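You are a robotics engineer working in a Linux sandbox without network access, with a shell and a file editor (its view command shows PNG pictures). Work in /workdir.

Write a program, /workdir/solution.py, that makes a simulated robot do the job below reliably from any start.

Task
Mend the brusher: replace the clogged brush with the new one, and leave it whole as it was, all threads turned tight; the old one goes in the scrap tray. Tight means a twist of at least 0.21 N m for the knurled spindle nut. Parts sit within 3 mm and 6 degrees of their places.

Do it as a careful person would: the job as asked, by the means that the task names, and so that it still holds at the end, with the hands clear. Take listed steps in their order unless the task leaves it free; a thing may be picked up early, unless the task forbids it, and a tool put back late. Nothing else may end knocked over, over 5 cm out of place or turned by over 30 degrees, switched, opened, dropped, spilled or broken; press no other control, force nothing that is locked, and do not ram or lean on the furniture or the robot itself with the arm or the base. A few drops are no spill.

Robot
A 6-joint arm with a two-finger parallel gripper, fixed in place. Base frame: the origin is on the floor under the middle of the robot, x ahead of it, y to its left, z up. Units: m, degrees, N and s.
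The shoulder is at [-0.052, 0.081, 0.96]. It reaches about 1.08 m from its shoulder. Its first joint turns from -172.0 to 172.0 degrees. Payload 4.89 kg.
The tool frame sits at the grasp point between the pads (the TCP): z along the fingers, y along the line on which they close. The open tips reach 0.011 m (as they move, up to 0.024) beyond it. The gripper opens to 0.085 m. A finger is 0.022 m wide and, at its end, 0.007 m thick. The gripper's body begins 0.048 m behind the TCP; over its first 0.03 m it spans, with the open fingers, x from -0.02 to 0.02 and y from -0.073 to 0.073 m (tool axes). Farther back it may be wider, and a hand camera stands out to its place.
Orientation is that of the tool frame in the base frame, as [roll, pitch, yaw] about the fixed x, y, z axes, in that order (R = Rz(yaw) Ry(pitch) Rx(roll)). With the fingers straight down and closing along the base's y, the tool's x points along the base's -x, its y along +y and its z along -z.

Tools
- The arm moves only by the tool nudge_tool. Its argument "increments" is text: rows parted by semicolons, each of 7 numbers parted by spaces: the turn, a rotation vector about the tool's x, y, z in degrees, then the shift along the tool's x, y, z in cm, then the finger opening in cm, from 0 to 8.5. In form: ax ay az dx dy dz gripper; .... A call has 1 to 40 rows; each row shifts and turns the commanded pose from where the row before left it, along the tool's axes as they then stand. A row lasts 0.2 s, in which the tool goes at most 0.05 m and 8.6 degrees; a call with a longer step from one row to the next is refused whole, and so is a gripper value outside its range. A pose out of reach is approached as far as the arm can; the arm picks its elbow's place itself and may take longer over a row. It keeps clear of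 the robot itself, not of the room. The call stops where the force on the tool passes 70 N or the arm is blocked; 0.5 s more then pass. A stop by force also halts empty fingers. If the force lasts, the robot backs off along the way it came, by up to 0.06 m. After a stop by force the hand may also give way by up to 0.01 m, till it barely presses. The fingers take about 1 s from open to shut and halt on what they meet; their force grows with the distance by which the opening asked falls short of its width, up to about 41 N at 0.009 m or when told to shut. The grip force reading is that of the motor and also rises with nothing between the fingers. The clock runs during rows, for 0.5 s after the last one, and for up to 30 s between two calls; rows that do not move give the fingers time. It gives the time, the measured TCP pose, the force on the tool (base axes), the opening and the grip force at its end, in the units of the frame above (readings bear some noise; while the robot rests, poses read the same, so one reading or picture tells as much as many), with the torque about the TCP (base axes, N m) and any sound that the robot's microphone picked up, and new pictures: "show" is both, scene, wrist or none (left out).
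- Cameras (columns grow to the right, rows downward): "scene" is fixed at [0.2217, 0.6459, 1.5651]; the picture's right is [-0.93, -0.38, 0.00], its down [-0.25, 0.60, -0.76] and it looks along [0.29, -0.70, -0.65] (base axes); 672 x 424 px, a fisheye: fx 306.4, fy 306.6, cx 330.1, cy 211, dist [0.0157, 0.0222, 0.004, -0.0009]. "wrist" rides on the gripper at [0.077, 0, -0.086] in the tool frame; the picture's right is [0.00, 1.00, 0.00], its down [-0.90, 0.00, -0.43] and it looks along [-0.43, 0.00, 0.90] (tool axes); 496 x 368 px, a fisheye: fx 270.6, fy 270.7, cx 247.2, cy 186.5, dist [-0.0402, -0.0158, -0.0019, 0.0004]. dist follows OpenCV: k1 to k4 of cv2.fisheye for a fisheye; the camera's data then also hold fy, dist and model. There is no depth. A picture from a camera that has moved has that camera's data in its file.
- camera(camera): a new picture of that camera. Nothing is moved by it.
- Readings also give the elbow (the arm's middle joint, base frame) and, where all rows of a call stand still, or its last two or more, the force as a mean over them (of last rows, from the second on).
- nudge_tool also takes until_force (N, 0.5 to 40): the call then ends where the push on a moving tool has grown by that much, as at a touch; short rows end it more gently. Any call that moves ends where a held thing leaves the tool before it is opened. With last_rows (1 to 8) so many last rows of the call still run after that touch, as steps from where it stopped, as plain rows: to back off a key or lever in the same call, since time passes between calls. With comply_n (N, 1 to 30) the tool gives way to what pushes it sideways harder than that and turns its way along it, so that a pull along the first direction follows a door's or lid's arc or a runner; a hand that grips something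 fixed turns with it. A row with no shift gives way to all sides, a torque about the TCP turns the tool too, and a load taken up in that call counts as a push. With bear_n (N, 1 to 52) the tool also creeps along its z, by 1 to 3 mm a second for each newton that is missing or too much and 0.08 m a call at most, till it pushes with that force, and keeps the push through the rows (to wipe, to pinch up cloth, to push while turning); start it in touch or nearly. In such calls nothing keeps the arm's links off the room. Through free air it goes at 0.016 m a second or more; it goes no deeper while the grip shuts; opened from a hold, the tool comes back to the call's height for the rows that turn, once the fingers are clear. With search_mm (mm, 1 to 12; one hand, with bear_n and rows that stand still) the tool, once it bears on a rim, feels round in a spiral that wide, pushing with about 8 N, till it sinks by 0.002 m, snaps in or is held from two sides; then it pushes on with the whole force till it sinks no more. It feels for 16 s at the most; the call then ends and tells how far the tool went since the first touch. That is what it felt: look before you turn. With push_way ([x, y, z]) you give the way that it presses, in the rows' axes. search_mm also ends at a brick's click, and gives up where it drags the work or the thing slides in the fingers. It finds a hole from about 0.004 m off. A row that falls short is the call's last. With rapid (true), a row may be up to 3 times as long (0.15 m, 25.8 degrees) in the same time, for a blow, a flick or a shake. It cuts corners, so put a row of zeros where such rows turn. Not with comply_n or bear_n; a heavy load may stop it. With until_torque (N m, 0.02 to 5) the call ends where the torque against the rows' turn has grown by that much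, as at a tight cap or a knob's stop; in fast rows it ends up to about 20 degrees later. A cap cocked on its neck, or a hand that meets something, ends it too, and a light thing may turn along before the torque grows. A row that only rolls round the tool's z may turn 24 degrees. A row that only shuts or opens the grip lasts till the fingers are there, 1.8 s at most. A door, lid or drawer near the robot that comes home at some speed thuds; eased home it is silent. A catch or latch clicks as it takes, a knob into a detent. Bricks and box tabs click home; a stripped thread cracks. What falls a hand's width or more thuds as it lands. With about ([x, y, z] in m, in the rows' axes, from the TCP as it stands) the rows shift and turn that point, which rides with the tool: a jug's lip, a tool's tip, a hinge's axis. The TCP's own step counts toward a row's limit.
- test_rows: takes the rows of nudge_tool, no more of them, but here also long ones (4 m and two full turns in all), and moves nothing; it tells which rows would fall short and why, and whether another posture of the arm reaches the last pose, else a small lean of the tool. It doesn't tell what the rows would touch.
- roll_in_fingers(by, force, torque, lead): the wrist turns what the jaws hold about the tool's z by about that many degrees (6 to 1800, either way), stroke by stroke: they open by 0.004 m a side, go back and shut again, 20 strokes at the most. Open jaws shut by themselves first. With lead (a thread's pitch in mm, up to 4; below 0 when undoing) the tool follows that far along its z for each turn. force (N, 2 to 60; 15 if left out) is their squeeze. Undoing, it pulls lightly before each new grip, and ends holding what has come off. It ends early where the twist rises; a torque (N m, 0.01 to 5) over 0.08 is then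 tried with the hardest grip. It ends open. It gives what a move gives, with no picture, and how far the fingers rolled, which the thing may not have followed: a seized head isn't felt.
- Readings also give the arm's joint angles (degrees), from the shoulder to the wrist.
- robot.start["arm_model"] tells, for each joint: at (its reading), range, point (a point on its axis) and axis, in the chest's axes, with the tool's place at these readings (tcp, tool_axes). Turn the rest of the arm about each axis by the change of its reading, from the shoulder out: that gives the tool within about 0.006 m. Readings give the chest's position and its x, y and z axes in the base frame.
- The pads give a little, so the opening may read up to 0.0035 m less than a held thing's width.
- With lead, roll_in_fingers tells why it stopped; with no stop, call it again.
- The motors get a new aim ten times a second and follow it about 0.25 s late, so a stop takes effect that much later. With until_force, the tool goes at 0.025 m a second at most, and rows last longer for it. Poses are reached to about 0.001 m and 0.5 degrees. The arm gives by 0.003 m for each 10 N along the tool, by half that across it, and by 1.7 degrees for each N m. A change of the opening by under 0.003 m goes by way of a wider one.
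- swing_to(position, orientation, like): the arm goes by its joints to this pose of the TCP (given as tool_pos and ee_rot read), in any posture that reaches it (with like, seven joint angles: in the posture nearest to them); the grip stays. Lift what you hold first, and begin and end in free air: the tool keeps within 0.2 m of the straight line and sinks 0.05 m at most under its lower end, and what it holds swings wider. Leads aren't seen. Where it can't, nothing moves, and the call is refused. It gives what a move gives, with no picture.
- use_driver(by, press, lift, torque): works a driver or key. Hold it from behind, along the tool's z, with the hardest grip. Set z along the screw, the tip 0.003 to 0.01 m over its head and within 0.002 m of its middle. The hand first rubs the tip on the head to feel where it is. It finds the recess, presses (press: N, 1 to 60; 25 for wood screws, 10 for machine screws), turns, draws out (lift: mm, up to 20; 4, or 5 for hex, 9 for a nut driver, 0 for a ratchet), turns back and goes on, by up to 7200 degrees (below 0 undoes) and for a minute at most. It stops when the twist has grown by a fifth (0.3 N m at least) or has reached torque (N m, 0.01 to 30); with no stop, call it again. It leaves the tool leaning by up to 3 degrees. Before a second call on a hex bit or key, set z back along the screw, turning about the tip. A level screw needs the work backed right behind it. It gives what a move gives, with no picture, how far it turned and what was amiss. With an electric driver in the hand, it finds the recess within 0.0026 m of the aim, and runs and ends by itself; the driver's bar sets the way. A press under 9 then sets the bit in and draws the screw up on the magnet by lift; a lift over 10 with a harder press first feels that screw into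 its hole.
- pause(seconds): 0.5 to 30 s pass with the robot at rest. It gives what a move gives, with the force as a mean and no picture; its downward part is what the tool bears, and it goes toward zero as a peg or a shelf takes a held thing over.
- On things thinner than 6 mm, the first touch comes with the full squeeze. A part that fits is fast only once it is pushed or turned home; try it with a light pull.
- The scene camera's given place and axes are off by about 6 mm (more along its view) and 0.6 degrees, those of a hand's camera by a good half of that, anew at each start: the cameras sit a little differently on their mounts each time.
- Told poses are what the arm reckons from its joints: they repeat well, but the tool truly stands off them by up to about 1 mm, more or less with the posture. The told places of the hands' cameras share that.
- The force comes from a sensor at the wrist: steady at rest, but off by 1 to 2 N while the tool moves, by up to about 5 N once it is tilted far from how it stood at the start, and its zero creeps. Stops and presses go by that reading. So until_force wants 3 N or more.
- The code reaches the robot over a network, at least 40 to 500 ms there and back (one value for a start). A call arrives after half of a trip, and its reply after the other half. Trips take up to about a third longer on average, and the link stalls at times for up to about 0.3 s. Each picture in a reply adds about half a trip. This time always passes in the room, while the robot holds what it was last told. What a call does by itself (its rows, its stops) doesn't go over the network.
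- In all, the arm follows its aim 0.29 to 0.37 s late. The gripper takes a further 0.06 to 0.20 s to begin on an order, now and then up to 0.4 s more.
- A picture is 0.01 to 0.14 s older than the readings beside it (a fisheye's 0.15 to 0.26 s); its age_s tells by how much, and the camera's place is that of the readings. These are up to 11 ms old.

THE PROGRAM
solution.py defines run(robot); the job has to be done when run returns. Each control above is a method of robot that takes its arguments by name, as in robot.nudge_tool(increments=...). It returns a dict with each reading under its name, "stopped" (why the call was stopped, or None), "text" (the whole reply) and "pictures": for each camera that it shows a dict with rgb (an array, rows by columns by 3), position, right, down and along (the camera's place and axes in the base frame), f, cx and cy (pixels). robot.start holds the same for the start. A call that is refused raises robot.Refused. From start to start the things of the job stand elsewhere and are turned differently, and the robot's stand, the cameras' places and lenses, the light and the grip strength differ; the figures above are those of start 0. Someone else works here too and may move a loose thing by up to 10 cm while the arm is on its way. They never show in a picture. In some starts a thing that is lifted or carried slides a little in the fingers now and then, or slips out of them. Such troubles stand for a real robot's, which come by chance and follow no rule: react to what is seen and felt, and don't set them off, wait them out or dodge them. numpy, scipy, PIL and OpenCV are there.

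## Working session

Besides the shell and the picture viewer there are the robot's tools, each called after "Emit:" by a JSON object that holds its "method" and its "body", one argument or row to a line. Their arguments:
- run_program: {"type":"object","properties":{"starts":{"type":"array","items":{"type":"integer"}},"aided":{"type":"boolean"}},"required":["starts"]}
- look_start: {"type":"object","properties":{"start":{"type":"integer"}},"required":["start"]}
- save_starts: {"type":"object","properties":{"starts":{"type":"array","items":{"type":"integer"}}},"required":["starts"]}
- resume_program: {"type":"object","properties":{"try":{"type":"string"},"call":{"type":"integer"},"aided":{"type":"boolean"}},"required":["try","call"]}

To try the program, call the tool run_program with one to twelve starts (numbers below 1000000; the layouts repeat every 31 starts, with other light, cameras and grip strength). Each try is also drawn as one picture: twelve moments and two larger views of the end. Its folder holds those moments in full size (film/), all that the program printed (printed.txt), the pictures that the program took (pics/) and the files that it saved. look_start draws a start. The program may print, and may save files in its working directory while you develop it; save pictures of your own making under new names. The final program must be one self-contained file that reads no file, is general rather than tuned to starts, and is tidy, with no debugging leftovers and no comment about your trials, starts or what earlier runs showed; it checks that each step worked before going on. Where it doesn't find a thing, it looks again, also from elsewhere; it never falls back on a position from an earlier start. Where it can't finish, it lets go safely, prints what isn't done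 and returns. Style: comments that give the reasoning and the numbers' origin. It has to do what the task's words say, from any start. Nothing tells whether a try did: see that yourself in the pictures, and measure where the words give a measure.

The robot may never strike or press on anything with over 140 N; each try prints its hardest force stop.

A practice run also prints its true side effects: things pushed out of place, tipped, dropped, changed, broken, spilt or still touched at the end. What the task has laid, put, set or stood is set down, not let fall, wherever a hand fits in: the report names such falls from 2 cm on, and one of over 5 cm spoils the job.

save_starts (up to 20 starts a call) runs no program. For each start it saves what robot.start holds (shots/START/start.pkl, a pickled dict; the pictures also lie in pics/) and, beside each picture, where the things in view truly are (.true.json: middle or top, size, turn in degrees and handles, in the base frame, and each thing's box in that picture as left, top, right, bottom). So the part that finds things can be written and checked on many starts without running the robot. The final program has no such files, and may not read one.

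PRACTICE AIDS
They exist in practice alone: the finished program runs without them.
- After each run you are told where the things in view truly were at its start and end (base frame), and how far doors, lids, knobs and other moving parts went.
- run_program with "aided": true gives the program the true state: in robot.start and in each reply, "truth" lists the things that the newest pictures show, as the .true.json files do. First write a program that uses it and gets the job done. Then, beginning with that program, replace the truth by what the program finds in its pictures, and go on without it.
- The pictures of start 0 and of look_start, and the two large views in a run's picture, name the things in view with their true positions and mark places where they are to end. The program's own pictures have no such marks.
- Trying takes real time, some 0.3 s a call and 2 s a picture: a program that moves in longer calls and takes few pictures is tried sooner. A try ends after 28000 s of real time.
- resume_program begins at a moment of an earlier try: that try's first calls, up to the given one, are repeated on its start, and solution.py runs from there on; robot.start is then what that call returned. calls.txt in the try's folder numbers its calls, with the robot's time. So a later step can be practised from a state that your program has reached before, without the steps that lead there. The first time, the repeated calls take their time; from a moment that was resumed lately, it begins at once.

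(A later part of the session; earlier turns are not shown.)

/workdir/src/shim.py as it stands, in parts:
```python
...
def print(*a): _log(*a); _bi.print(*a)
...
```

Emit:
{"method": "run_program", "body": {
  "starts": [200,201,202,203,204,205,206,207,208,209,210,211]
}}

```text
start 200: the program ran to its end; ended at 613 s after 304 calls; force stops 0; side effects: none; picture: runs/034_start200/film.png
truly, at the start (base frame, m): new brush middle [0.921, 0.242, 0.752], turned 179.0 degrees; clamp flange middle [0.776, 0.352, 0.861], turned -45.0 degrees; knurled spindle nut middle [0.776, 0.352, 0.874], turned -45.0 degrees; clogged brush middle [0.776, 0.352, 0.844], turned -45.0 degrees; scrap tray top [0.588, 0.483, 0.744], turned -38.0 degrees
truly, at the end (base frame, m): new brush middle [0.776, 0.353, 0.844], turned -172.0 degrees; clamp flange middle [0.776, 0.353, 0.861], turned -32.0 degrees; knurled spindle nut middle [0.776, 0.352, 0.874], turned -6.0 degrees; clogged brush middle [0.585, 0.482, 0.756], turned -31.0 degrees; scrap tray top [0.588, 0.483, 0.744], turned -38.0 degrees; scrap tray middle [0.588, 0.483, 0.755], turned -38.0 degrees; yellow plug middle [0.408, 0.621, 0.747], turned -45.0 degrees; blue plug middle [0.352, 0.565, 0.747], turned -45.0 degrees; red plug middle [0.408, 0.678, 0.747], turned -45.0 degrees; green plug middle [0.352, 0.621, 0.747], turned -45.0 degrees; leaflet middle [0.926, 0.628, 0.873], turned -54.0 degrees
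The nut bears a twist of 0.38 N m.
Done: the new brush is fitted, the nut is tight and the clogged brush is in the tray.

start 201: the program ran to its end; ended at 649 s after 338 calls; force stops 0; side effects: none; picture: runs/034_start201/film.png
truly, at the start (base frame, m): new brush middle [0.804, 0.44, 0.752], turned 41.0 degrees; clamp flange middle [0.706, 0.564, 0.861], turned -45.0 degrees; knurled spindle nut middle [0.706, 0.564, 0.874], turned -45.0 degrees; clogged brush middle [0.706, 0.564, 0.844], turned -45.0 degrees; scrap tray top [0.509, 0.661, 0.744], turned -35.0 degrees
truly, at the end (base frame, m): new brush middle [0.705, 0.565, 0.844], turned 50.0 degrees; clamp flange middle [0.706, 0.564, 0.861], turned -42.0 degrees; knurled spindle nut middle [0.706, 0.564, 0.874], turned -81.0 degrees; clogged brush middle [0.514, 0.657, 0.756], turned -31.0 degrees; scrap tray top [0.509, 0.661, 0.744], turned -35.0 degrees; scrap tray middle [0.509, 0.661, 0.755], turned -35.0 degrees; yellow plug middle [0.338, 0.833, 0.747], turned -45.0 degrees; blue plug middle [0.281, 0.777, 0.747], turned -45.0 degrees; red plug middle [0.338, 0.89, 0.747], turned -45.0 degrees; green plug middle [0.281, 0.833, 0.747], turned -45.0 degrees; leaflet middle [0.884, 0.734, 0.873], turned -42.0 degrees
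Trying again: stopped in row 9: the held thing left the tool; the commanded pose is now the measured one.
The nut bears a twist of 0.38 N m.
Done: the new brush is fitted, the nut is tight and the clogged brush is in the tray.

start 202: the program ran to its end; ended at 622 s after 339 calls; force stops 0; side effects: none; picture: runs/034_start202/film.png
truly, at the start (base frame, m): new brush middle [0.817, 0.497, 0.752], turned 87.0 degrees; clamp flange middle [0.67, 0.458, 0.861], turned -45.0 degrees; knurled spindle nut middle [0.67, 0.458, 0.874], turned -45.0 degrees; clogged brush middle [0.67, 0.458, 0.844], turned -45.0 degrees; scrap tray top [0.507, 0.506, 0.744], turned -20.0 degrees
truly, at the end (base frame, m): new brush middle [0.67, 0.458, 0.844], turned 92.0 degrees; clamp flange middle [0.67, 0.459, 0.861], turned -32.0 degrees; knurled spindle nut middle [0.67, 0.458, 0.874], turned -24.0 degrees; clogged brush middle [0.507, 0.508, 0.756], turned -35.0 degrees; scrap tray top [0.507, 0.506, 0.744], turned -20.0 degrees; scrap tray middle [0.507, 0.506, 0.755], turned -20.0 degrees; yellow plug middle [0.302, 0.727, 0.747], turned -45.0 degrees; blue plug middle [0.246, 0.671, 0.747], turned -45.0 degrees; green plug middle [0.246, 0.727, 0.747], turned -45.0 degrees; red plug middle [0.302, 0.784, 0.747], turned -45.0 degrees
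Trying again: stopped in row 10: the held thing left the tool; the commanded pose is now the measured one.
The nut bears a twist of 0.36 N m.
Done: the new brush is fitted, the nut is tight and the clogged brush is in the tray.

start 203: the program ran to its end; ended at 536 s after 279 calls; force stops 0; side effects: none; picture: runs/034_start203/film.png
truly, at the start (base frame, m): new brush middle [0.774, 0.282, 0.752], turned 34.0 degrees; clamp flange middle [0.599, 0.458, 0.861], turned -45.0 degrees; knurled spindle nut middle [0.599, 0.458, 0.874], turned -45.0 degrees; clogged brush middle [0.599, 0.458, 0.844], turned -45.0 degrees; scrap tray top [0.405, 0.554, 0.744], turned -75.0 degrees
truly, at the end (base frame, m): new brush middle [0.6, 0.459, 0.844], turned 51.0 degrees; clamp flange middle [0.6, 0.458, 0.861], turned -32.0 degrees; knurled spindle nut middle [0.599, 0.458, 0.874], turned -23.0 degrees; clogged brush middle [0.403, 0.556, 0.756], turned -27.0 degrees; scrap tray top [0.405, 0.554, 0.744], turned -75.0 degrees; scrap tray middle [0.405, 0.554, 0.755], turned -75.0 degrees; yellow plug middle [0.231, 0.727, 0.747], turned -45.0 degrees; blue plug middle [0.175, 0.671, 0.747], turned -45.0 degrees; red plug middle [0.231, 0.784, 0.747], turned -45.0 degrees; green plug middle [0.175, 0.727, 0.747], turned -45.0 degrees; leaflet middle [0.833, 0.635, 0.873], turned -52.0 degrees
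The nut bears a twist of 0.48 N m.
Done: the new brush is fitted, the nut is tight and the clogged brush is in the tray.

start 204: the program ran to its end; ended at 930 s after 419 calls; force stops 0; side effects: none; picture: runs/034_start204/film.png
truly, at the start (base frame, m): new brush middle [0.82, 0.241, 0.752], turned 146.0 degrees; knurled spindle nut middle [0.741, 0.317, 0.874], turned -45.0 degrees; clogged brush middle [0.741, 0.317, 0.844], turned -45.0 degrees; scrap tray top [0.61, 0.425, 0.744], turned -69.0 degrees
truly, at the end (base frame, m): new brush middle [0.741, 0.318, 0.844], turned 47.0 degrees; clamp flange middle [0.741, 0.317, 0.861], turned -31.0 degrees; knurled spindle nut middle [0.741, 0.317, 0.874], turned -72.0 degrees; clogged brush middle [0.609, 0.422, 0.756], turned -38.0 degrees; scrap tray top [0.61, 0.425, 0.744], turned -69.0 degrees; scrap tray middle [0.61, 0.425, 0.755], turned -69.0 degrees; leaflet middle [0.921, 0.51, 0.873], turned -32.0 degrees; yellow plug middle [0.373, 0.586, 0.747], turned -45.0 degrees; blue plug middle [0.316, 0.529, 0.747], turned -45.0 degrees; red plug middle [0.373, 0.642, 0.747], turned -45.0 degrees; green plug middle [0.316, 0.586, 0.747], turned -45.0 degrees
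Trying again: the spindle nut slipped out.
Trying again: stopped in row 11: the held thing left the tool; the commanded pose is now the measured one.
The nut bears a twist of 0.36 N m.
Done: the new brush is fitted, the nut is tight and the clogged brush is in the tray.

start 205: the program ran to its end; ended at 576 s after 298 calls; force stops 0; side effects: none; picture: runs/034_start205/film.png
truly, at the start (base frame, m): new brush middle [0.887, 0.355, 0.752], turned 46.0 degrees; clamp flange middle [0.635, 0.494, 0.861], turned -45.0 degrees; knurled spindle nut middle [0.635, 0.494, 0.874], turned -45.0 degrees; clogged brush middle [0.635, 0.494, 0.844], turned -45.0 degrees; scrap tray top [0.443, 0.617, 0.744], turned -27.0 degrees
truly, at the end (base frame, m): new brush middle [0.635, 0.494, 0.844], turned 63.0 degrees; clamp flange middle [0.635, 0.494, 0.861], turned -30.0 degrees; knurled spindle nut middle [0.635, 0.494, 0.874], turned -20.0 degrees; clogged brush middle [0.443, 0.614, 0.756], turned -27.0 degrees; scrap tray top [0.443, 0.617, 0.744], turned -27.0 degrees; scrap tray middle [0.443, 0.617, 0.755], turned -27.0 degrees; yellow plug middle [0.267, 0.763, 0.747], turned -45.0 degrees; blue plug middle [0.21, 0.706, 0.747], turned -45.0 degrees; leaflet middle [0.723, 0.738, 0.873], turned -42.0 degrees; red plug middle [0.267, 0.819, 0.747], turned -45.0 degrees; green plug middle [0.21, 0.763, 0.747], turned -45.0 degrees
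The nut bears a twist of 0.35 N m.
Done: the new brush is fitted, the nut is tight and the clogged brush is in the tray.

start 206: the program ran to its end; ended at 624 s after 322 calls; force stops 0; side effects: none; picture: runs/034_start206/film.png
truly, at the start (base frame, m): new brush middle [0.878, 0.354, 0.752], turned 59.0 degrees; clamp flange middle [0.741, 0.529, 0.861], turned -45.0 degrees; knurled spindle nut middle [0.741, 0.529, 0.874], turned -45.0 degrees; clogged brush middle [0.741, 0.529, 0.844], turned -45.0 degrees; scrap tray top [0.62, 0.689, 0.744], turned -66.0 degrees
truly, at the end (base frame, m): new brush middle [0.741, 0.529, 0.844], turned 71.0 degrees; clamp flange middle [0.741, 0.529, 0.861], turned 16.0 degrees; knurled spindle nut middle [0.741, 0.529, 0.874], turned -23.0 degrees; clogged brush middle [0.622, 0.686, 0.756], turned -30.0 degrees; scrap tray top [0.62, 0.689, 0.744], turned -66.0 degrees; scrap tray middle [0.62, 0.689, 0.755], turned -66.0 degrees; yellow plug middle [0.373, 0.798, 0.747], turned -45.0 degrees; leaflet middle [0.954, 0.672, 0.873], turned -52.0 degrees; red plug middle [0.373, 0.854, 0.747], turned -45.0 degrees; blue plug middle [0.317, 0.741, 0.747], turned -45.0 degrees; green plug middle [0.317, 0.798, 0.747], turned -45.0 degrees
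The nut bears a twist of 0.38 N m.
Done: the new brush is fitted, the nut is tight and the clogged brush is in the tray.

start 207: the program ran to its end; ended at 559 s after 299 calls; force stops 0; side effects: none; picture: runs/034_start207/film.png
truly, at the start (base frame, m): new brush middle [0.913, 0.214, 0.752], turned 160.0 degrees; clamp flange middle [0.776, 0.352, 0.861], turned -45.0 degrees; knurled spindle nut middle [0.776, 0.352, 0.874], turned -45.0 degrees; clogged brush middle [0.776, 0.352, 0.844], turned -45.0 degrees; scrap tray top [0.604, 0.406, 0.744], turned -10.0 degrees
truly, at the end (base frame, m): new brush middle [0.776, 0.352, 0.844], turned 167.0 degrees; clamp flange middle [0.776, 0.352, 0.861], turned -32.0 degrees; knurled spindle nut middle [0.776, 0.352, 0.874], turned -132.0 degrees; clogged brush middle [0.601, 0.406, 0.756], turned -36.0 degrees; scrap tray top [0.604, 0.406, 0.744], turned -10.0 degrees; scrap tray middle [0.604, 0.406, 0.755], turned -10.0 degrees; yellow plug middle [0.409, 0.621, 0.747], turned -45.0 degrees; blue plug middle [0.352, 0.564, 0.747], turned -45.0 degrees; green plug middle [0.352, 0.621, 0.747], turned -45.0 degrees; red plug middle [0.409, 0.678, 0.747], turned -45.0 degrees; leaflet middle [0.96, 0.58, 0.873], turned -63.0 degrees
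The nut bears a twist of 0.35 N m.
Done: the new brush is fitted, the nut is tight and the clogged brush is in the tray.

start 208: the program ran to its end; ended at 583 s after 299 calls; force stops 0; side effects: none; picture: runs/034_start208/film.png
truly, at the start (base frame, m): new brush middle [0.84, 0.379, 0.752], turned -95.0 degrees; clamp flange middle [0.741, 0.458, 0.861], turned -45.0 degrees; knurled spindle nut middle [0.741, 0.458, 0.874], turned -45.0 degrees; clogged brush middle [0.741, 0.458, 0.844], turned -45.0 degrees; scrap tray top [0.641, 0.602, 0.744], turned -59.0 degrees
truly, at the end (base frame, m): new brush middle [0.741, 0.459, 0.844], turned -74.0 degrees; clamp flange middle [0.741, 0.458, 0.861], turned -49.0 degrees; knurled spindle nut middle [0.741, 0.458, 0.874], turned -43.0 degrees; clogged brush middle [0.641, 0.6, 0.756], turned -35.0 degrees; scrap tray top [0.641, 0.602, 0.744], turned -59.0 degrees; scrap tray middle [0.641, 0.602, 0.755], turned -59.0 degrees; leaflet middle [0.939, 0.685, 0.873], turned -40.0 degrees; yellow plug middle [0.373, 0.727, 0.747], turned -45.0 degrees; red plug middle [0.373, 0.784, 0.747], turned -45.0 degrees; blue plug middle [0.317, 0.671, 0.747], turned -45.0 degrees; green plug middle [0.317, 0.727, 0.747], turned -45.0 degrees
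Trying again: the clamp flange is no longer where it was.
The nut bears a twist of 0.36 N m.
Done: the new brush is fitted, the nut is tight and the clogged brush is in the tray.

start 209: the program ran to its end; ended at 659 s after 313 calls; force stops 0; side effects: none; picture: runs/034_start209/film.png
truly, at the start (base frame, m): new brush middle [0.859, 0.442, 0.752], turned 83.0 degrees; clamp flange middle [0.741, 0.458, 0.861], turned -45.0 degrees; knurled spindle nut middle [0.741, 0.458, 0.874], turned -45.0 degrees; clogged brush middle [0.741, 0.458, 0.844], turned -45.0 degrees; scrap tray top [0.603, 0.606, 0.744], turned -69.0 degrees
truly, at the end (base frame, m): new brush middle [0.741, 0.459, 0.844], turned 97.0 degrees; clamp flange middle [0.741, 0.458, 0.861], turned -48.0 degrees; knurled spindle nut middle [0.741, 0.458, 0.874], turned -35.0 degrees; clogged brush middle [0.606, 0.607, 0.756], turned -31.0 degrees; scrap tray top [0.603, 0.606, 0.744], turned -69.0 degrees; scrap tray middle [0.603, 0.606, 0.755], turned -69.0 degrees; leaflet middle [0.896, 0.68, 0.873], turned -51.0 degrees; yellow plug middle [0.373, 0.727, 0.747], turned -45.0 degrees; red plug middle [0.373, 0.784, 0.747], turned -45.0 degrees; blue plug middle [0.317, 0.671, 0.747], turned -45.0 degrees; green plug middle [0.317, 0.727, 0.747], turned -45.0 degrees
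Trying again: the new brush is no longer where it was.
The nut bears a twist of 0.43 N m.
Done: the new brush is fitted, the nut is tight and the clogged brush is in the tray.

start 210: the program ran to its end; ended at 562 s after 296 calls; force stops 0; side effects: none; picture: runs/034_start210/film.png
truly, at the start (base frame, m): new brush middle [0.823, 0.162, 0.752], turned 90.0 degrees; clamp flange middle [0.741, 0.388, 0.861], turned -45.0 degrees; knurled spindle nut middle [0.741, 0.388, 0.874], turned -45.0 degrees; clogged brush middle [0.741, 0.388, 0.844], turned -45.0 degrees; scrap tray top [0.614, 0.493, 0.744], turned -51.0 degrees; blue plug middle [0.316, 0.6, 0.747], turned -45.0 degrees; yellow plug middle [0.373, 0.657, 0.747], turned -45.0 degrees; green plug middle [0.316, 0.656, 0.747], turned -45.0 degrees; scrap tray middle [0.614, 0.493, 0.755], turned -51.0 degrees; red plug middle [0.373, 0.713, 0.747], turned -45.0 degrees
truly, at the end (base frame, m): new brush middle [0.741, 0.388, 0.844], turned 106.0 degrees; clamp flange middle [0.741, 0.388, 0.861], turned -32.0 degrees; knurled spindle nut middle [0.741, 0.388, 0.874], turned -21.0 degrees; clogged brush middle [0.614, 0.492, 0.756], turned -34.0 degrees; scrap tray top [0.614, 0.493, 0.744], turned -51.0 degrees; scrap tray middle [0.614, 0.493, 0.755], turned -51.0 degrees; yellow plug middle [0.373, 0.657, 0.747], turned -45.0 degrees; leaflet middle [0.899, 0.691, 0.873], turned -29.0 degrees; blue plug middle [0.316, 0.6, 0.747], turned -45.0 degrees; red plug middle [0.373, 0.713, 0.747], turned -45.0 degrees; green plug middle [0.316, 0.656, 0.747], turned -45.0 degrees
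The nut bears a twist of 0.39 N m.
Done: the new brush is fitted, the nut is tight and the clogged brush is in the tray.

start 211: the program ran to its end; ended at 524 s after 282 calls; force stops 0; side effects: none; picture: runs/034_start211/film.png
truly, at the start (base frame, m): new brush middle [0.791, 0.248, 0.752], turned -108.0 degrees; clamp flange middle [0.741, 0.388, 0.861], turned -45.0 degrees; knurled spindle nut middle [0.741, 0.388, 0.874], turned -45.0 degrees; clogged brush middle [0.741, 0.388, 0.844], turned -45.0 degrees; scrap tray top [0.569, 0.561, 0.744], turned -20.0 degrees
truly, at the end (base frame, m): new brush middle [0.741, 0.388, 0.844], turned -97.0 degrees; clamp flange middle [0.741, 0.388, 0.861], turned -54.0 degrees; knurled spindle nut middle [0.741, 0.388, 0.874], turned -33.0 degrees; clogged brush middle [0.568, 0.561, 0.756], turned -28.0 degrees; scrap tray top [0.569, 0.561, 0.744], turned -20.0 degrees; scrap tray middle [0.569, 0.561, 0.755], turned -20.0 degrees; yellow plug middle [0.373, 0.657, 0.747], turned -45.0 degrees; red plug middle [0.373, 0.713, 0.747], turned -45.0 degrees; blue plug middle [0.316, 0.6, 0.747], turned -45.0 degrees; green plug middle [0.316, 0.656, 0.747], turned -45.0 degrees; leaflet middle [0.987, 0.465, 0.873], turned -40.0 degrees
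The nut bears a twist of 0.39 N m.
Done: the new brush is fitted, the nut is tight and the clogged brush is in the tray.
```

```bash
cd /workdir && md5sum solution.py src/main.py runs/034_start204/solution.py && cat runs/034_start204/printed.txt
```

```text
29c0c0ea92f2b1e562cd8fceb40dfdb0  solution.py
29c0c0ea92f2b1e562cd8fceb40dfdb0  src/main.py
29c0c0ea92f2b1e562cd8fceb40dfdb0  runs/034_start204/solution.py
Trying again: the spindle nut slipped out.
Trying again: stopped in row 11: the held thing left the tool; the commanded pose is now the measured one.
The nut bears a twist of 0.36 N m.
Done: the new brush is fitted, the nut is tight and the clogged brush is in the tray.
```

View /workdir/runs/034_start204/film.png

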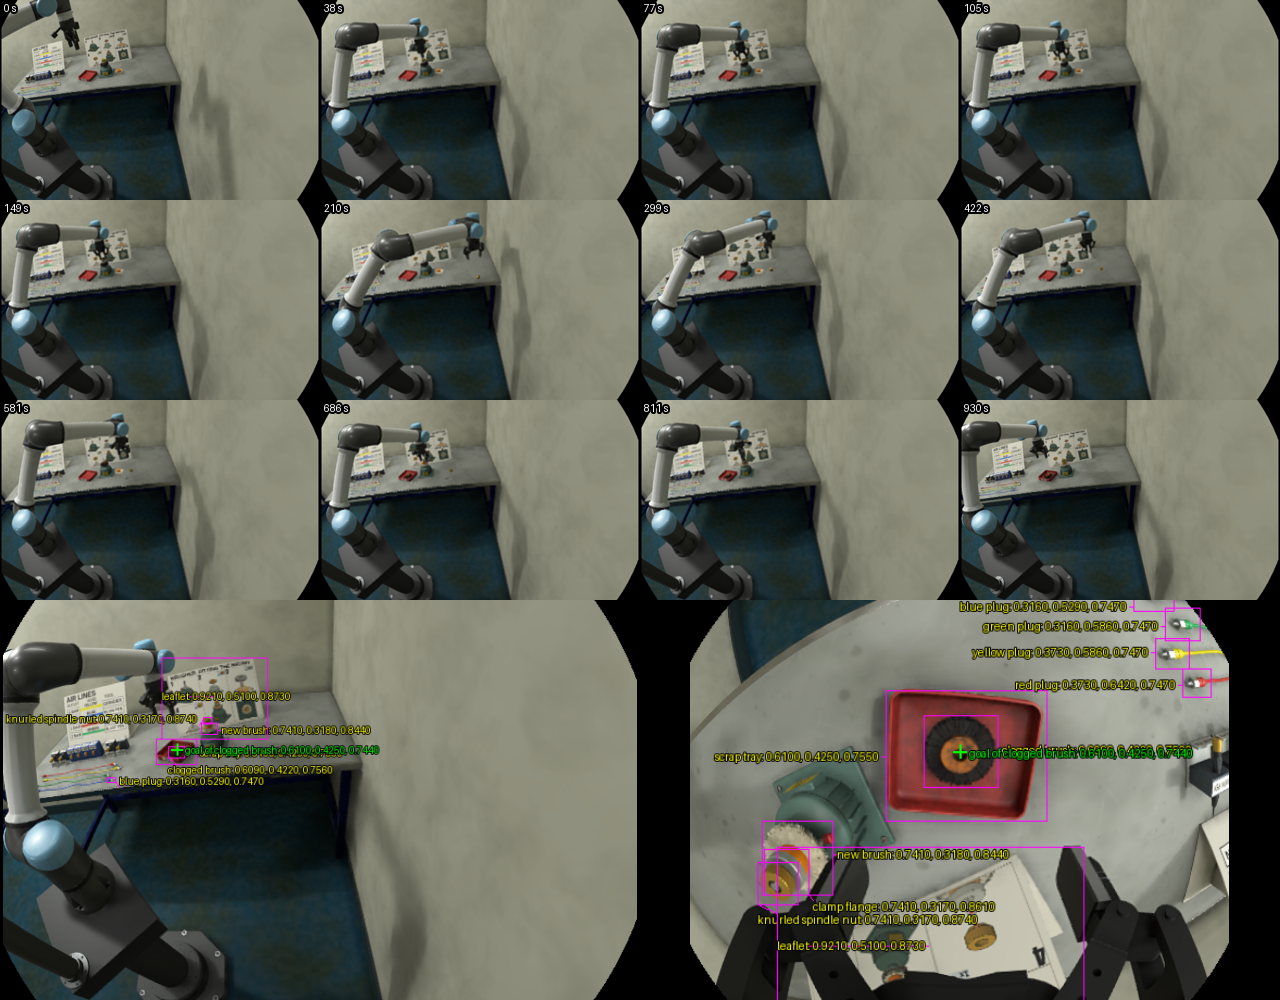

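```bash
cd /workdir && md5sum solution.py src/main.py && wc -l solution.py && python3 -c "import ast;ast.parse(open('solution.py').read());print('ok')" && grep -n -i -E "truth|open\(|pickle|imwrite|np\.save|start [0-9]|trial|earlier run" solution.py; ls runs | tail -15
```

```text
29c0c0ea92f2b1e562cd8fceb40dfdb0  solution.py
29c0c0ea92f2b1e562cd8fceb40dfdb0  src/main.py
1384 solution.py
ok
033_start116
033_start117
033_start118
034_start200
034_start201
034_start202
034_start203
034_start204
034_start205
034_start206
034_start207
034_start208
034_start209
034_start210
034_start211
```

Emit:
{"method": "run_program", "body": {
  "starts": [212,213,214,215,216,217,218,219,220,221,222,223],
  "aided": false
}}

```text
start 212: the program ran to its end; ended at 567 s after 280 calls; force stops 0; side effects: none; picture: runs/035_start212/film.png
truly, at the start (base frame, m): new brush middle [0.821, 0.227, 0.752], turned 173.0 degrees; clamp flange middle [0.741, 0.388, 0.861], turned -45.0 degrees; knurled spindle nut middle [0.741, 0.388, 0.874], turned -45.0 degrees; clogged brush middle [0.741, 0.388, 0.844], turned -45.0 degrees; scrap tray top [0.588, 0.467, 0.744], turned -63.0 degrees
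truly, at the end (base frame, m): new brush middle [0.741, 0.388, 0.844], turned -175.0 degrees; clamp flange middle [0.741, 0.388, 0.861], turned -48.0 degrees; knurled spindle nut middle [0.741, 0.388, 0.874], turned -33.0 degrees; clogged brush middle [0.589, 0.465, 0.756], turned -34.0 degrees; scrap tray top [0.588, 0.467, 0.744], turned -63.0 degrees; scrap tray middle [0.588, 0.467, 0.755], turned -63.0 degrees; yellow plug middle [0.373, 0.657, 0.747], turned -45.0 degrees; blue plug middle [0.316, 0.6, 0.747], turned -45.0 degrees; red plug middle [0.373, 0.713, 0.747], turned -45.0 degrees; green plug middle [0.316, 0.656, 0.747], turned -45.0 degrees; leaflet middle [0.975, 0.63, 0.873], turned -57.0 degrees
The nut bears a twist of 0.43 N m.
Done: the new brush is fitted, the nut is tight and the clogged brush is in the tray.

start 213: the program ran to its end; ended at 545 s after 280 calls; force stops 0; side effects: none; picture: runs/035_start213/film.png
truly, at the start (base frame, m): new brush middle [0.787, 0.271, 0.752], turned 110.0 degrees; clamp flange middle [0.706, 0.423, 0.861], turned -45.0 degrees; knurled spindle nut middle [0.706, 0.423, 0.874], turned -45.0 degrees; clogged brush middle [0.706, 0.423, 0.844], turned -45.0 degrees; scrap tray top [0.64, 0.559, 0.744], turned -47.0 degrees; blue plug middle [0.281, 0.635, 0.747], turned -45.0 degrees; green plug middle [0.281, 0.692, 0.747], turned -45.0 degrees; yellow plug middle [0.338, 0.692, 0.747], turned -45.0 degrees
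truly, at the end (base frame, m): new brush middle [0.705, 0.423, 0.844], turned 122.0 degrees; clamp flange middle [0.705, 0.423, 0.861], turned -51.0 degrees; knurled spindle nut middle [0.706, 0.423, 0.874], turned -30.0 degrees; clogged brush middle [0.642, 0.552, 0.756], turned -5.0 degrees; scrap tray top [0.64, 0.559, 0.744], turned -47.0 degrees; scrap tray middle [0.64, 0.559, 0.755], turned -47.0 degrees; leaflet middle [0.848, 0.65, 0.873], turned -35.0 degrees; yellow plug middle [0.338, 0.692, 0.747], turned -45.0 degrees; red plug middle [0.338, 0.748, 0.747], turned -45.0 degrees; blue plug middle [0.281, 0.635, 0.747], turned -45.0 degrees; green plug middle [0.281, 0.692, 0.747], turned -45.0 degrees
The nut bears a twist of 0.41 N m.
Done: the new brush is fitted, the nut is tight and the clogged brush is in the tray.

start 214: the program ran to its end; ended at 595 s after 296 calls; force stops 0; side effects: none; picture: runs/035_start214/film.png
truly, at the start (base frame, m): new brush middle [0.829, 0.444, 0.752], turned 29.0 degrees; clamp flange middle [0.706, 0.423, 0.861], turned -45.0 degrees; knurled spindle nut middle [0.706, 0.423, 0.874], turned -45.0 degrees; clogged brush middle [0.706, 0.423, 0.844], turned -45.0 degrees; scrap tray top [0.543, 0.612, 0.744], turned -37.0 degrees
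truly, at the end (base frame, m): new brush middle [0.706, 0.423, 0.844], turned 45.0 degrees; clamp flange middle [0.705, 0.423, 0.861], turned -44.0 degrees; knurled spindle nut middle [0.706, 0.423, 0.874], turned -20.0 degrees; clogged brush middle [0.541, 0.612, 0.756], turned -29.0 degrees; scrap tray top [0.543, 0.612, 0.744], turned -37.0 degrees; scrap tray middle [0.543, 0.612, 0.755], turned -37.0 degrees; yellow plug middle [0.338, 0.692, 0.747], turned -45.0 degrees; red plug middle [0.338, 0.748, 0.747], turned -45.0 degrees; blue plug middle [0.281, 0.635, 0.747], turned -45.0 degrees; green plug middle [0.281, 0.692, 0.747], turned -45.0 degrees; leaflet middle [0.905, 0.678, 0.873], turned -60.0 degrees
The nut bears a twist of 0.39 N m.
Done: the new brush is fitted, the nut is tight and the clogged brush is in the tray.

start 215: the program ran to its end; ended at 601 s after 320 calls; force stops 0; side effects: none; picture: runs/035_start215/film.png
truly, at the start (base frame, m): new brush middle [0.927, 0.255, 0.752], turned 85.0 degrees; clamp flange middle [0.741, 0.388, 0.861], turned -45.0 degrees; knurled spindle nut middle [0.741, 0.388, 0.874], turned -45.0 degrees; clogged brush middle [0.741, 0.388, 0.844], turned -45.0 degrees; scrap tray top [0.566, 0.544, 0.744], turned -67.0 degrees
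truly, at the end (base frame, m): new brush middle [0.741, 0.388, 0.844], turned 95.0 degrees; clamp flange middle [0.741, 0.388, 0.861], turned -32.0 degrees; knurled spindle nut middle [0.741, 0.388, 0.874], turned -21.0 degrees; clogged brush middle [0.565, 0.545, 0.756], turned -29.0 degrees; scrap tray top [0.566, 0.544, 0.744], turned -67.0 degrees; scrap tray middle [0.566, 0.544, 0.755], turned -67.0 degrees; yellow plug middle [0.373, 0.657, 0.747], turned -45.0 degrees; blue plug middle [0.316, 0.6, 0.747], turned -45.0 degrees; red plug middle [0.373, 0.713, 0.747], turned -45.0 degrees; green plug middle [0.316, 0.656, 0.747], turned -45.0 degrees; leaflet middle [0.979, 0.489, 0.873], turned -46.0 degrees
The nut bears a twist of 0.42 N m.
Done: the new brush is fitted, the nut is tight and the clogged brush is in the tray.

start 216: the program ran to its end; ended at 568 s after 289 calls; force stops 0; side effects: none; picture: runs/035_start216/film.png
truly, at the start (base frame, m): new brush middle [0.836, 0.198, 0.752], turned 23.0 degrees; clamp flange middle [0.706, 0.352, 0.861], turned -45.0 degrees; knurled spindle nut middle [0.706, 0.352, 0.874], turned -45.0 degrees; clogged brush middle [0.706, 0.352, 0.844], turned -45.0 degrees; scrap tray top [0.543, 0.46, 0.744], turned -85.0 degrees
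truly, at the end (base frame, m): new brush middle [0.706, 0.353, 0.844], turned 36.0 degrees; clamp flange middle [0.705, 0.353, 0.861], turned -22.0 degrees; knurled spindle nut middle [0.706, 0.352, 0.874], turned -33.0 degrees; clogged brush middle [0.542, 0.457, 0.756], turned -38.0 degrees; scrap tray top [0.543, 0.46, 0.744], turned -85.0 degrees; scrap tray middle [0.543, 0.46, 0.755], turned -85.0 degrees; yellow plug middle [0.338, 0.621, 0.747], turned -45.0 degrees; blue plug middle [0.281, 0.565, 0.747], turned -45.0 degrees; red plug middle [0.338, 0.678, 0.747], turned -45.0 degrees; green plug middle [0.281, 0.621, 0.747], turned -45.0 degrees; leaflet middle [0.926, 0.524, 0.873], turned -36.0 degrees
Trying again: the spindle nut is no longer where it was.
The nut bears a twist of 0.35 N m.
Done: the new brush is fitted, the nut is tight and the clogged brush is in the tray.

start 217: the program ran to its end; ended at 540 s after 286 calls; force stops 0; side effects: none; picture: runs/035_start217/film.png
truly, at the start (base frame, m): new brush middle [0.773, 0.413, 0.752], turned -49.0 degrees; clamp flange middle [0.67, 0.458, 0.861], turned -45.0 degrees; knurled spindle nut middle [0.67, 0.458, 0.874], turned -45.0 degrees; clogged brush middle [0.67, 0.458, 0.844], turned -45.0 degrees; scrap tray top [0.565, 0.684, 0.744], turned -6.0 degrees; blue plug middle [0.246, 0.671, 0.747], turned -45.0 degrees
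truly, at the end (base frame, m): new brush middle [0.671, 0.458, 0.844], turned -29.0 degrees; clamp flange middle [0.671, 0.458, 0.861], turned -47.0 degrees; knurled spindle nut middle [0.67, 0.458, 0.874], turned -36.0 degrees; clogged brush middle [0.567, 0.683, 0.756], turned -28.0 degrees; scrap tray top [0.565, 0.684, 0.744], turned -6.0 degrees; scrap tray middle [0.565, 0.684, 0.755], turned -6.0 degrees; leaflet middle [0.827, 0.745, 0.873], turned -39.0 degrees; yellow plug middle [0.302, 0.727, 0.747], turned -45.0 degrees; red plug middle [0.302, 0.784, 0.747], turned -45.0 degrees; blue plug middle [0.246, 0.671, 0.747], turned -45.0 degrees; green plug middle [0.246, 0.727, 0.747], turned -45.0 degrees
The nut bears a twist of 0.30 N m.
Done: the new brush is fitted, the nut is tight and the clogged brush is in the tray.

start 218: the program ran to its end; ended at 1665 s after 723 calls; force stops 0; side effects: none; picture: runs/035_start218/film.png
truly, at the start (base frame, m): new brush middle [0.846, 0.307, 0.752], turned 73.0 degrees; clamp flange middle [0.776, 0.423, 0.861], turned -45.0 degrees; knurled spindle nut middle [0.776, 0.423, 0.874], turned -45.0 degrees; clogged brush middle [0.776, 0.423, 0.844], turned -45.0 degrees; scrap tray top [0.689, 0.578, 0.744], turned -65.0 degrees; blue plug middle [0.352, 0.635, 0.747], turned -45.0 degrees
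truly, at the end (base frame, m): new brush middle [0.776, 0.423, 0.844], turned 111.0 degrees; clamp flange middle [0.776, 0.423, 0.861], turned -16.0 degrees; knurled spindle nut middle [0.776, 0.423, 0.874], turned -50.0 degrees; clogged brush middle [0.688, 0.573, 0.756], turned -34.0 degrees; scrap tray top [0.689, 0.579, 0.744], turned -65.0 degrees; scrap tray middle [0.689, 0.579, 0.755], turned -65.0 degrees; leaflet middle [0.965, 0.661, 0.873], turned -28.0 degrees; yellow plug middle [0.408, 0.692, 0.747], turned -45.0 degrees; red plug middle [0.408, 0.748, 0.747], turned -45.0 degrees; blue plug middle [0.352, 0.635, 0.747], turned -45.0 degrees; green plug middle [0.352, 0.692, 0.747], turned -45.0 degrees
Trying again: stopped in row 11: the held thing left the tool; the commanded pose is now the measured one.
Trying again: the spindle nut is no longer where it was.
Trying again: the spindle nut is no longer where it was.
Trying again: the spindle nut is no longer where it was.
Trying again: the spindle nut is no longer where it was.
Trying again: the spindle nut is no longer where it was.
Trying again: stopped in row 9: the held thing left the tool; the commanded pose is now the measured one.
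Trying again: the clamp flange is no longer where it was.
The nut bears a twist of 0.37 N m.
Done: the new brush is fitted, the nut is tight and the clogged brush is in the tray.

start 219: the program ran to its end; ended at 531 s after 281 calls; force stops 0; side effects: none; picture: runs/035_start219/film.png
truly, at the start (base frame, m): new brush middle [0.767, 0.323, 0.752], turned 2.0 degrees; clamp flange middle [0.741, 0.459, 0.861], turned -45.0 degrees; knurled spindle nut middle [0.741, 0.459, 0.874], turned -45.0 degrees; clogged brush middle [0.741, 0.459, 0.844], turned -45.0 degrees; scrap tray top [0.578, 0.554, 0.744], turned -28.0 degrees
truly, at the end (base frame, m): new brush middle [0.741, 0.458, 0.844], turned -35.0 degrees; clamp flange middle [0.741, 0.459, 0.861], turned -34.0 degrees; knurled spindle nut middle [0.741, 0.459, 0.874], turned -32.0 degrees; clogged brush middle [0.577, 0.556, 0.756], turned -33.0 degrees; scrap tray top [0.578, 0.554, 0.744], turned -28.0 degrees; scrap tray middle [0.578, 0.554, 0.755], turned -28.0 degrees; yellow plug middle [0.373, 0.727, 0.747], turned -45.0 degrees; blue plug middle [0.316, 0.671, 0.747], turned -45.0 degrees; leaflet middle [0.906, 0.646, 0.873], turned -41.0 degrees; red plug middle [0.373, 0.784, 0.747], turned -45.0 degrees; green plug middle [0.316, 0.727, 0.747], turned -45.0 degrees
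The nut bears a twist of 0.34 N m.
Done: the new brush is fitted, the nut is tight and the clogged brush is in the tray.

start 220: the program ran to its end; ended at 585 s after 297 calls; force stops 0; side effects: none; picture: runs/035_start220/film.png
truly, at the start (base frame, m): new brush middle [0.882, 0.322, 0.752], turned -84.0 degrees; clamp flange middle [0.741, 0.387, 0.861], turned -45.0 degrees; knurled spindle nut middle [0.741, 0.387, 0.874], turned -45.0 degrees; clogged brush middle [0.741, 0.387, 0.844], turned -45.0 degrees; scrap tray top [0.563, 0.507, 0.744], turned -62.0 degrees; blue plug middle [0.317, 0.6, 0.747], turned -45.0 degrees
truly, at the end (base frame, m): new brush middle [0.742, 0.387, 0.844], turned -59.0 degrees; clamp flange middle [0.742, 0.387, 0.861], turned -54.0 degrees; knurled spindle nut middle [0.741, 0.387, 0.874], turned -32.0 degrees; clogged brush middle [0.567, 0.504, 0.756], turned -32.0 degrees; scrap tray top [0.563, 0.507, 0.744], turned -62.0 degrees; scrap tray middle [0.563, 0.507, 0.755], turned -62.0 degrees; yellow plug middle [0.373, 0.656, 0.747], turned -45.0 degrees; blue plug middle [0.317, 0.6, 0.747], turned -45.0 degrees; red plug middle [0.373, 0.713, 0.747], turned -45.0 degrees; green plug middle [0.317, 0.656, 0.747], turned -45.0 degrees; leaflet middle [0.974, 0.521, 0.873], turned -52.0 degrees
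The nut bears a twist of 0.33 N m.
Done: the new brush is fitted, the nut is tight and the clogged brush is in the tray.

start 221: the program ran to its end; ended at 620 s after 327 calls; force stops 0; side effects: none; picture: runs/035_start221/film.png
truly, at the start (base frame, m): new brush middle [0.916, 0.273, 0.752], turned 172.0 degrees; clamp flange middle [0.741, 0.459, 0.861], turned -45.0 degrees; knurled spindle nut middle [0.741, 0.459, 0.874], turned -45.0 degrees; clogged brush middle [0.741, 0.459, 0.844], turned -45.0 degrees; scrap tray top [0.627, 0.667, 0.744], turned -31.0 degrees
truly, at the end (base frame, m): new brush middle [0.741, 0.458, 0.844], turned -174.0 degrees; clamp flange middle [0.741, 0.459, 0.861], turned 3.0 degrees; knurled spindle nut middle [0.741, 0.459, 0.874], turned -23.0 degrees; clogged brush middle [0.625, 0.668, 0.756], turned -29.0 degrees; scrap tray top [0.627, 0.667, 0.744], turned -31.0 degrees; scrap tray middle [0.627, 0.667, 0.755], turned -31.0 degrees; leaflet middle [0.897, 0.769, 0.873], turned -45.0 degrees; yellow plug middle [0.373, 0.727, 0.747], turned -45.0 degrees; red plug middle [0.373, 0.784, 0.747], turned -45.0 degrees; blue plug middle [0.316, 0.671, 0.747], turned -45.0 degrees; green plug middle [0.316, 0.727, 0.747], turned -45.0 degrees
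Trying again: the clamp flange is no longer where it was.
The nut bears a twist of 0.38 N m.
Done: the new brush is fitted, the nut is tight and the clogged brush is in the tray.

start 222: the program ran to its end; ended at 621 s after 295 calls; force stops 0; side effects: none; picture: runs/035_start222/film.png
truly, at the start (base frame, m): new brush middle [0.747, 0.312, 0.752], turned -105.0 degrees; clamp flange middle [0.741, 0.459, 0.861], turned -45.0 degrees; knurled spindle nut middle [0.741, 0.459, 0.874], turned -45.0 degrees; clogged brush middle [0.741, 0.459, 0.844], turned -45.0 degrees; scrap tray top [0.556, 0.503, 0.744], turned -27.0 degrees
truly, at the end (base frame, m): new brush middle [0.741, 0.458, 0.844], turned -110.0 degrees; clamp flange middle [0.741, 0.459, 0.861], turned -36.0 degrees; knurled spindle nut middle [0.741, 0.459, 0.874], turned -35.0 degrees; clogged brush middle [0.553, 0.5, 0.756], turned -35.0 degrees; scrap tray top [0.556, 0.503, 0.744], turned -27.0 degrees; scrap tray middle [0.556, 0.503, 0.755], turned -27.0 degrees; yellow plug middle [0.373, 0.727, 0.747], turned -45.0 degrees; blue plug middle [0.316, 0.671, 0.747], turned -45.0 degrees; green plug middle [0.316, 0.727, 0.747], turned -45.0 degrees; red plug middle [0.373, 0.784, 0.747], turned -45.0 degrees
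Trying again: the clamp flange is no longer where it was.
The nut bears a twist of 0.32 N m.
Done: the new brush is fitted, the nut is tight and the clogged brush is in the tray.

start 223: the program ran to its end; ended at 554 s after 284 calls; force stops 0; side effects: none; picture: runs/035_start223/film.png
truly, at the start (base frame, m): new brush middle [0.883, 0.307, 0.752], turned -70.0 degrees; clamp flange middle [0.776, 0.423, 0.861], turned -45.0 degrees; knurled spindle nut middle [0.776, 0.423, 0.874], turned -45.0 degrees; clogged brush middle [0.776, 0.423, 0.844], turned -45.0 degrees; scrap tray top [0.579, 0.522, 0.744], turned -62.0 degrees
truly, at the end (base frame, m): new brush middle [0.776, 0.423, 0.844], turned -60.0 degrees; clamp flange middle [0.777, 0.423, 0.861], turned -53.0 degrees; knurled spindle nut middle [0.776, 0.423, 0.874], turned -35.0 degrees; clogged brush middle [0.578, 0.52, 0.756], turned -32.0 degrees; scrap tray top [0.579, 0.522, 0.744], turned -62.0 degrees; scrap tray middle [0.579, 0.522, 0.755], turned -62.0 degrees; yellow plug middle [0.409, 0.692, 0.747], turned -45.0 degrees; blue plug middle [0.352, 0.635, 0.747], turned -45.0 degrees; green plug middle [0.352, 0.692, 0.747], turned -45.0 degrees; red plug middle [0.409, 0.748, 0.747], turned -45.0 degrees; leaflet middle [0.979, 0.582, 0.873], turned -56.0 degrees
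The nut bears a twist of 0.38 N m.
Done: the new brush is fitted, the nut is tight and the clogged brush is in the tray.
```

View /workdir/runs/035_start218/film.png

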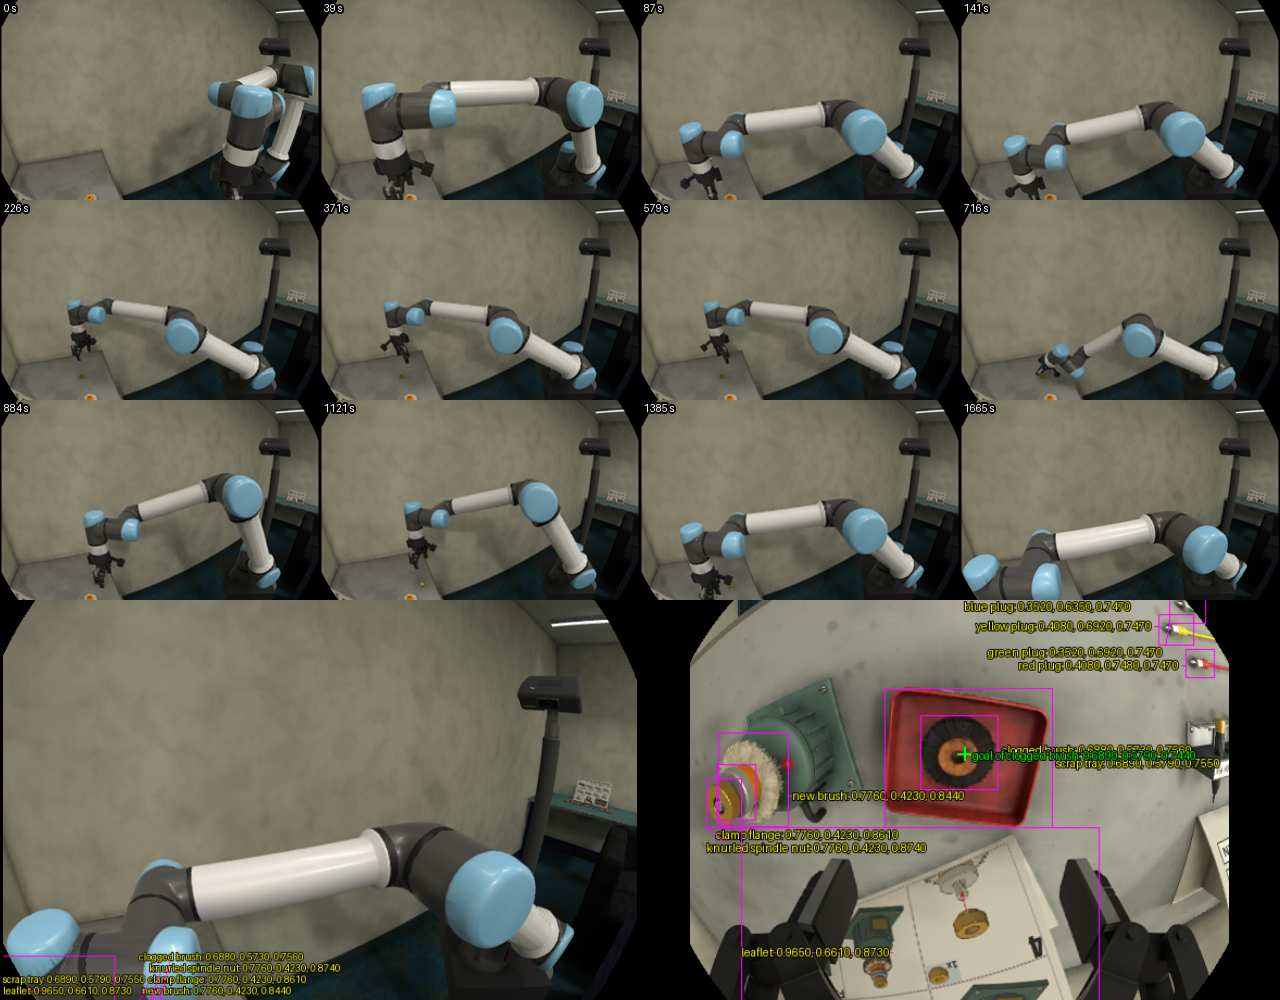

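```bash
cd /workdir && ls runs/035_start218; ls runs/035_start218/pics | wc -l; cat runs/035_start218/printed.txt; cut -c1-150 runs/035_start218/calls.txt | sed -n 1,12p; grep -n "no longer where" solution.py
```

```text
calls.txt
film
film.png
pics
printed.txt
solution.py
228
Trying again: stopped in row 11: the held thing left the tool; the commanded pose is now the measured one.
Trying again: the spindle nut is no longer where it was.
Trying again: the spindle nut is no longer where it was.
Trying again: the spindle nut is no longer where it was.
Trying again: the spindle nut is no longer where it was.
Trying again: the spindle nut is no longer where it was.
Trying again: stopped in row 9: the held thing left the tool; the commanded pose is now the measured one.
Trying again: the clamp flange is no longer where it was.
The nut bears a twist of 0.37 N m.
Done: the new brush is fitted, the nut is tight and the clogged brush is in the tray.
1 1.4 s nudge_tool
2 2.8 s nudge_tool
3 4.2 s nudge_tool
4 7.1 s nudge_tool
5 7.2 s camera
6 8.6 s nudge_tool
7 8.7 s camera
8 10.1 s nudge_tool
9 11.4 s nudge_tool
10 14.4 s nudge_tool
11 14.5 s camera
12 15.9 s nudge_tool
1096:                raise Mishap(f"the {part.name} is no longer where it was")
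1101:                raise Mishap(f"the {part.name} is no longer where it was")
```

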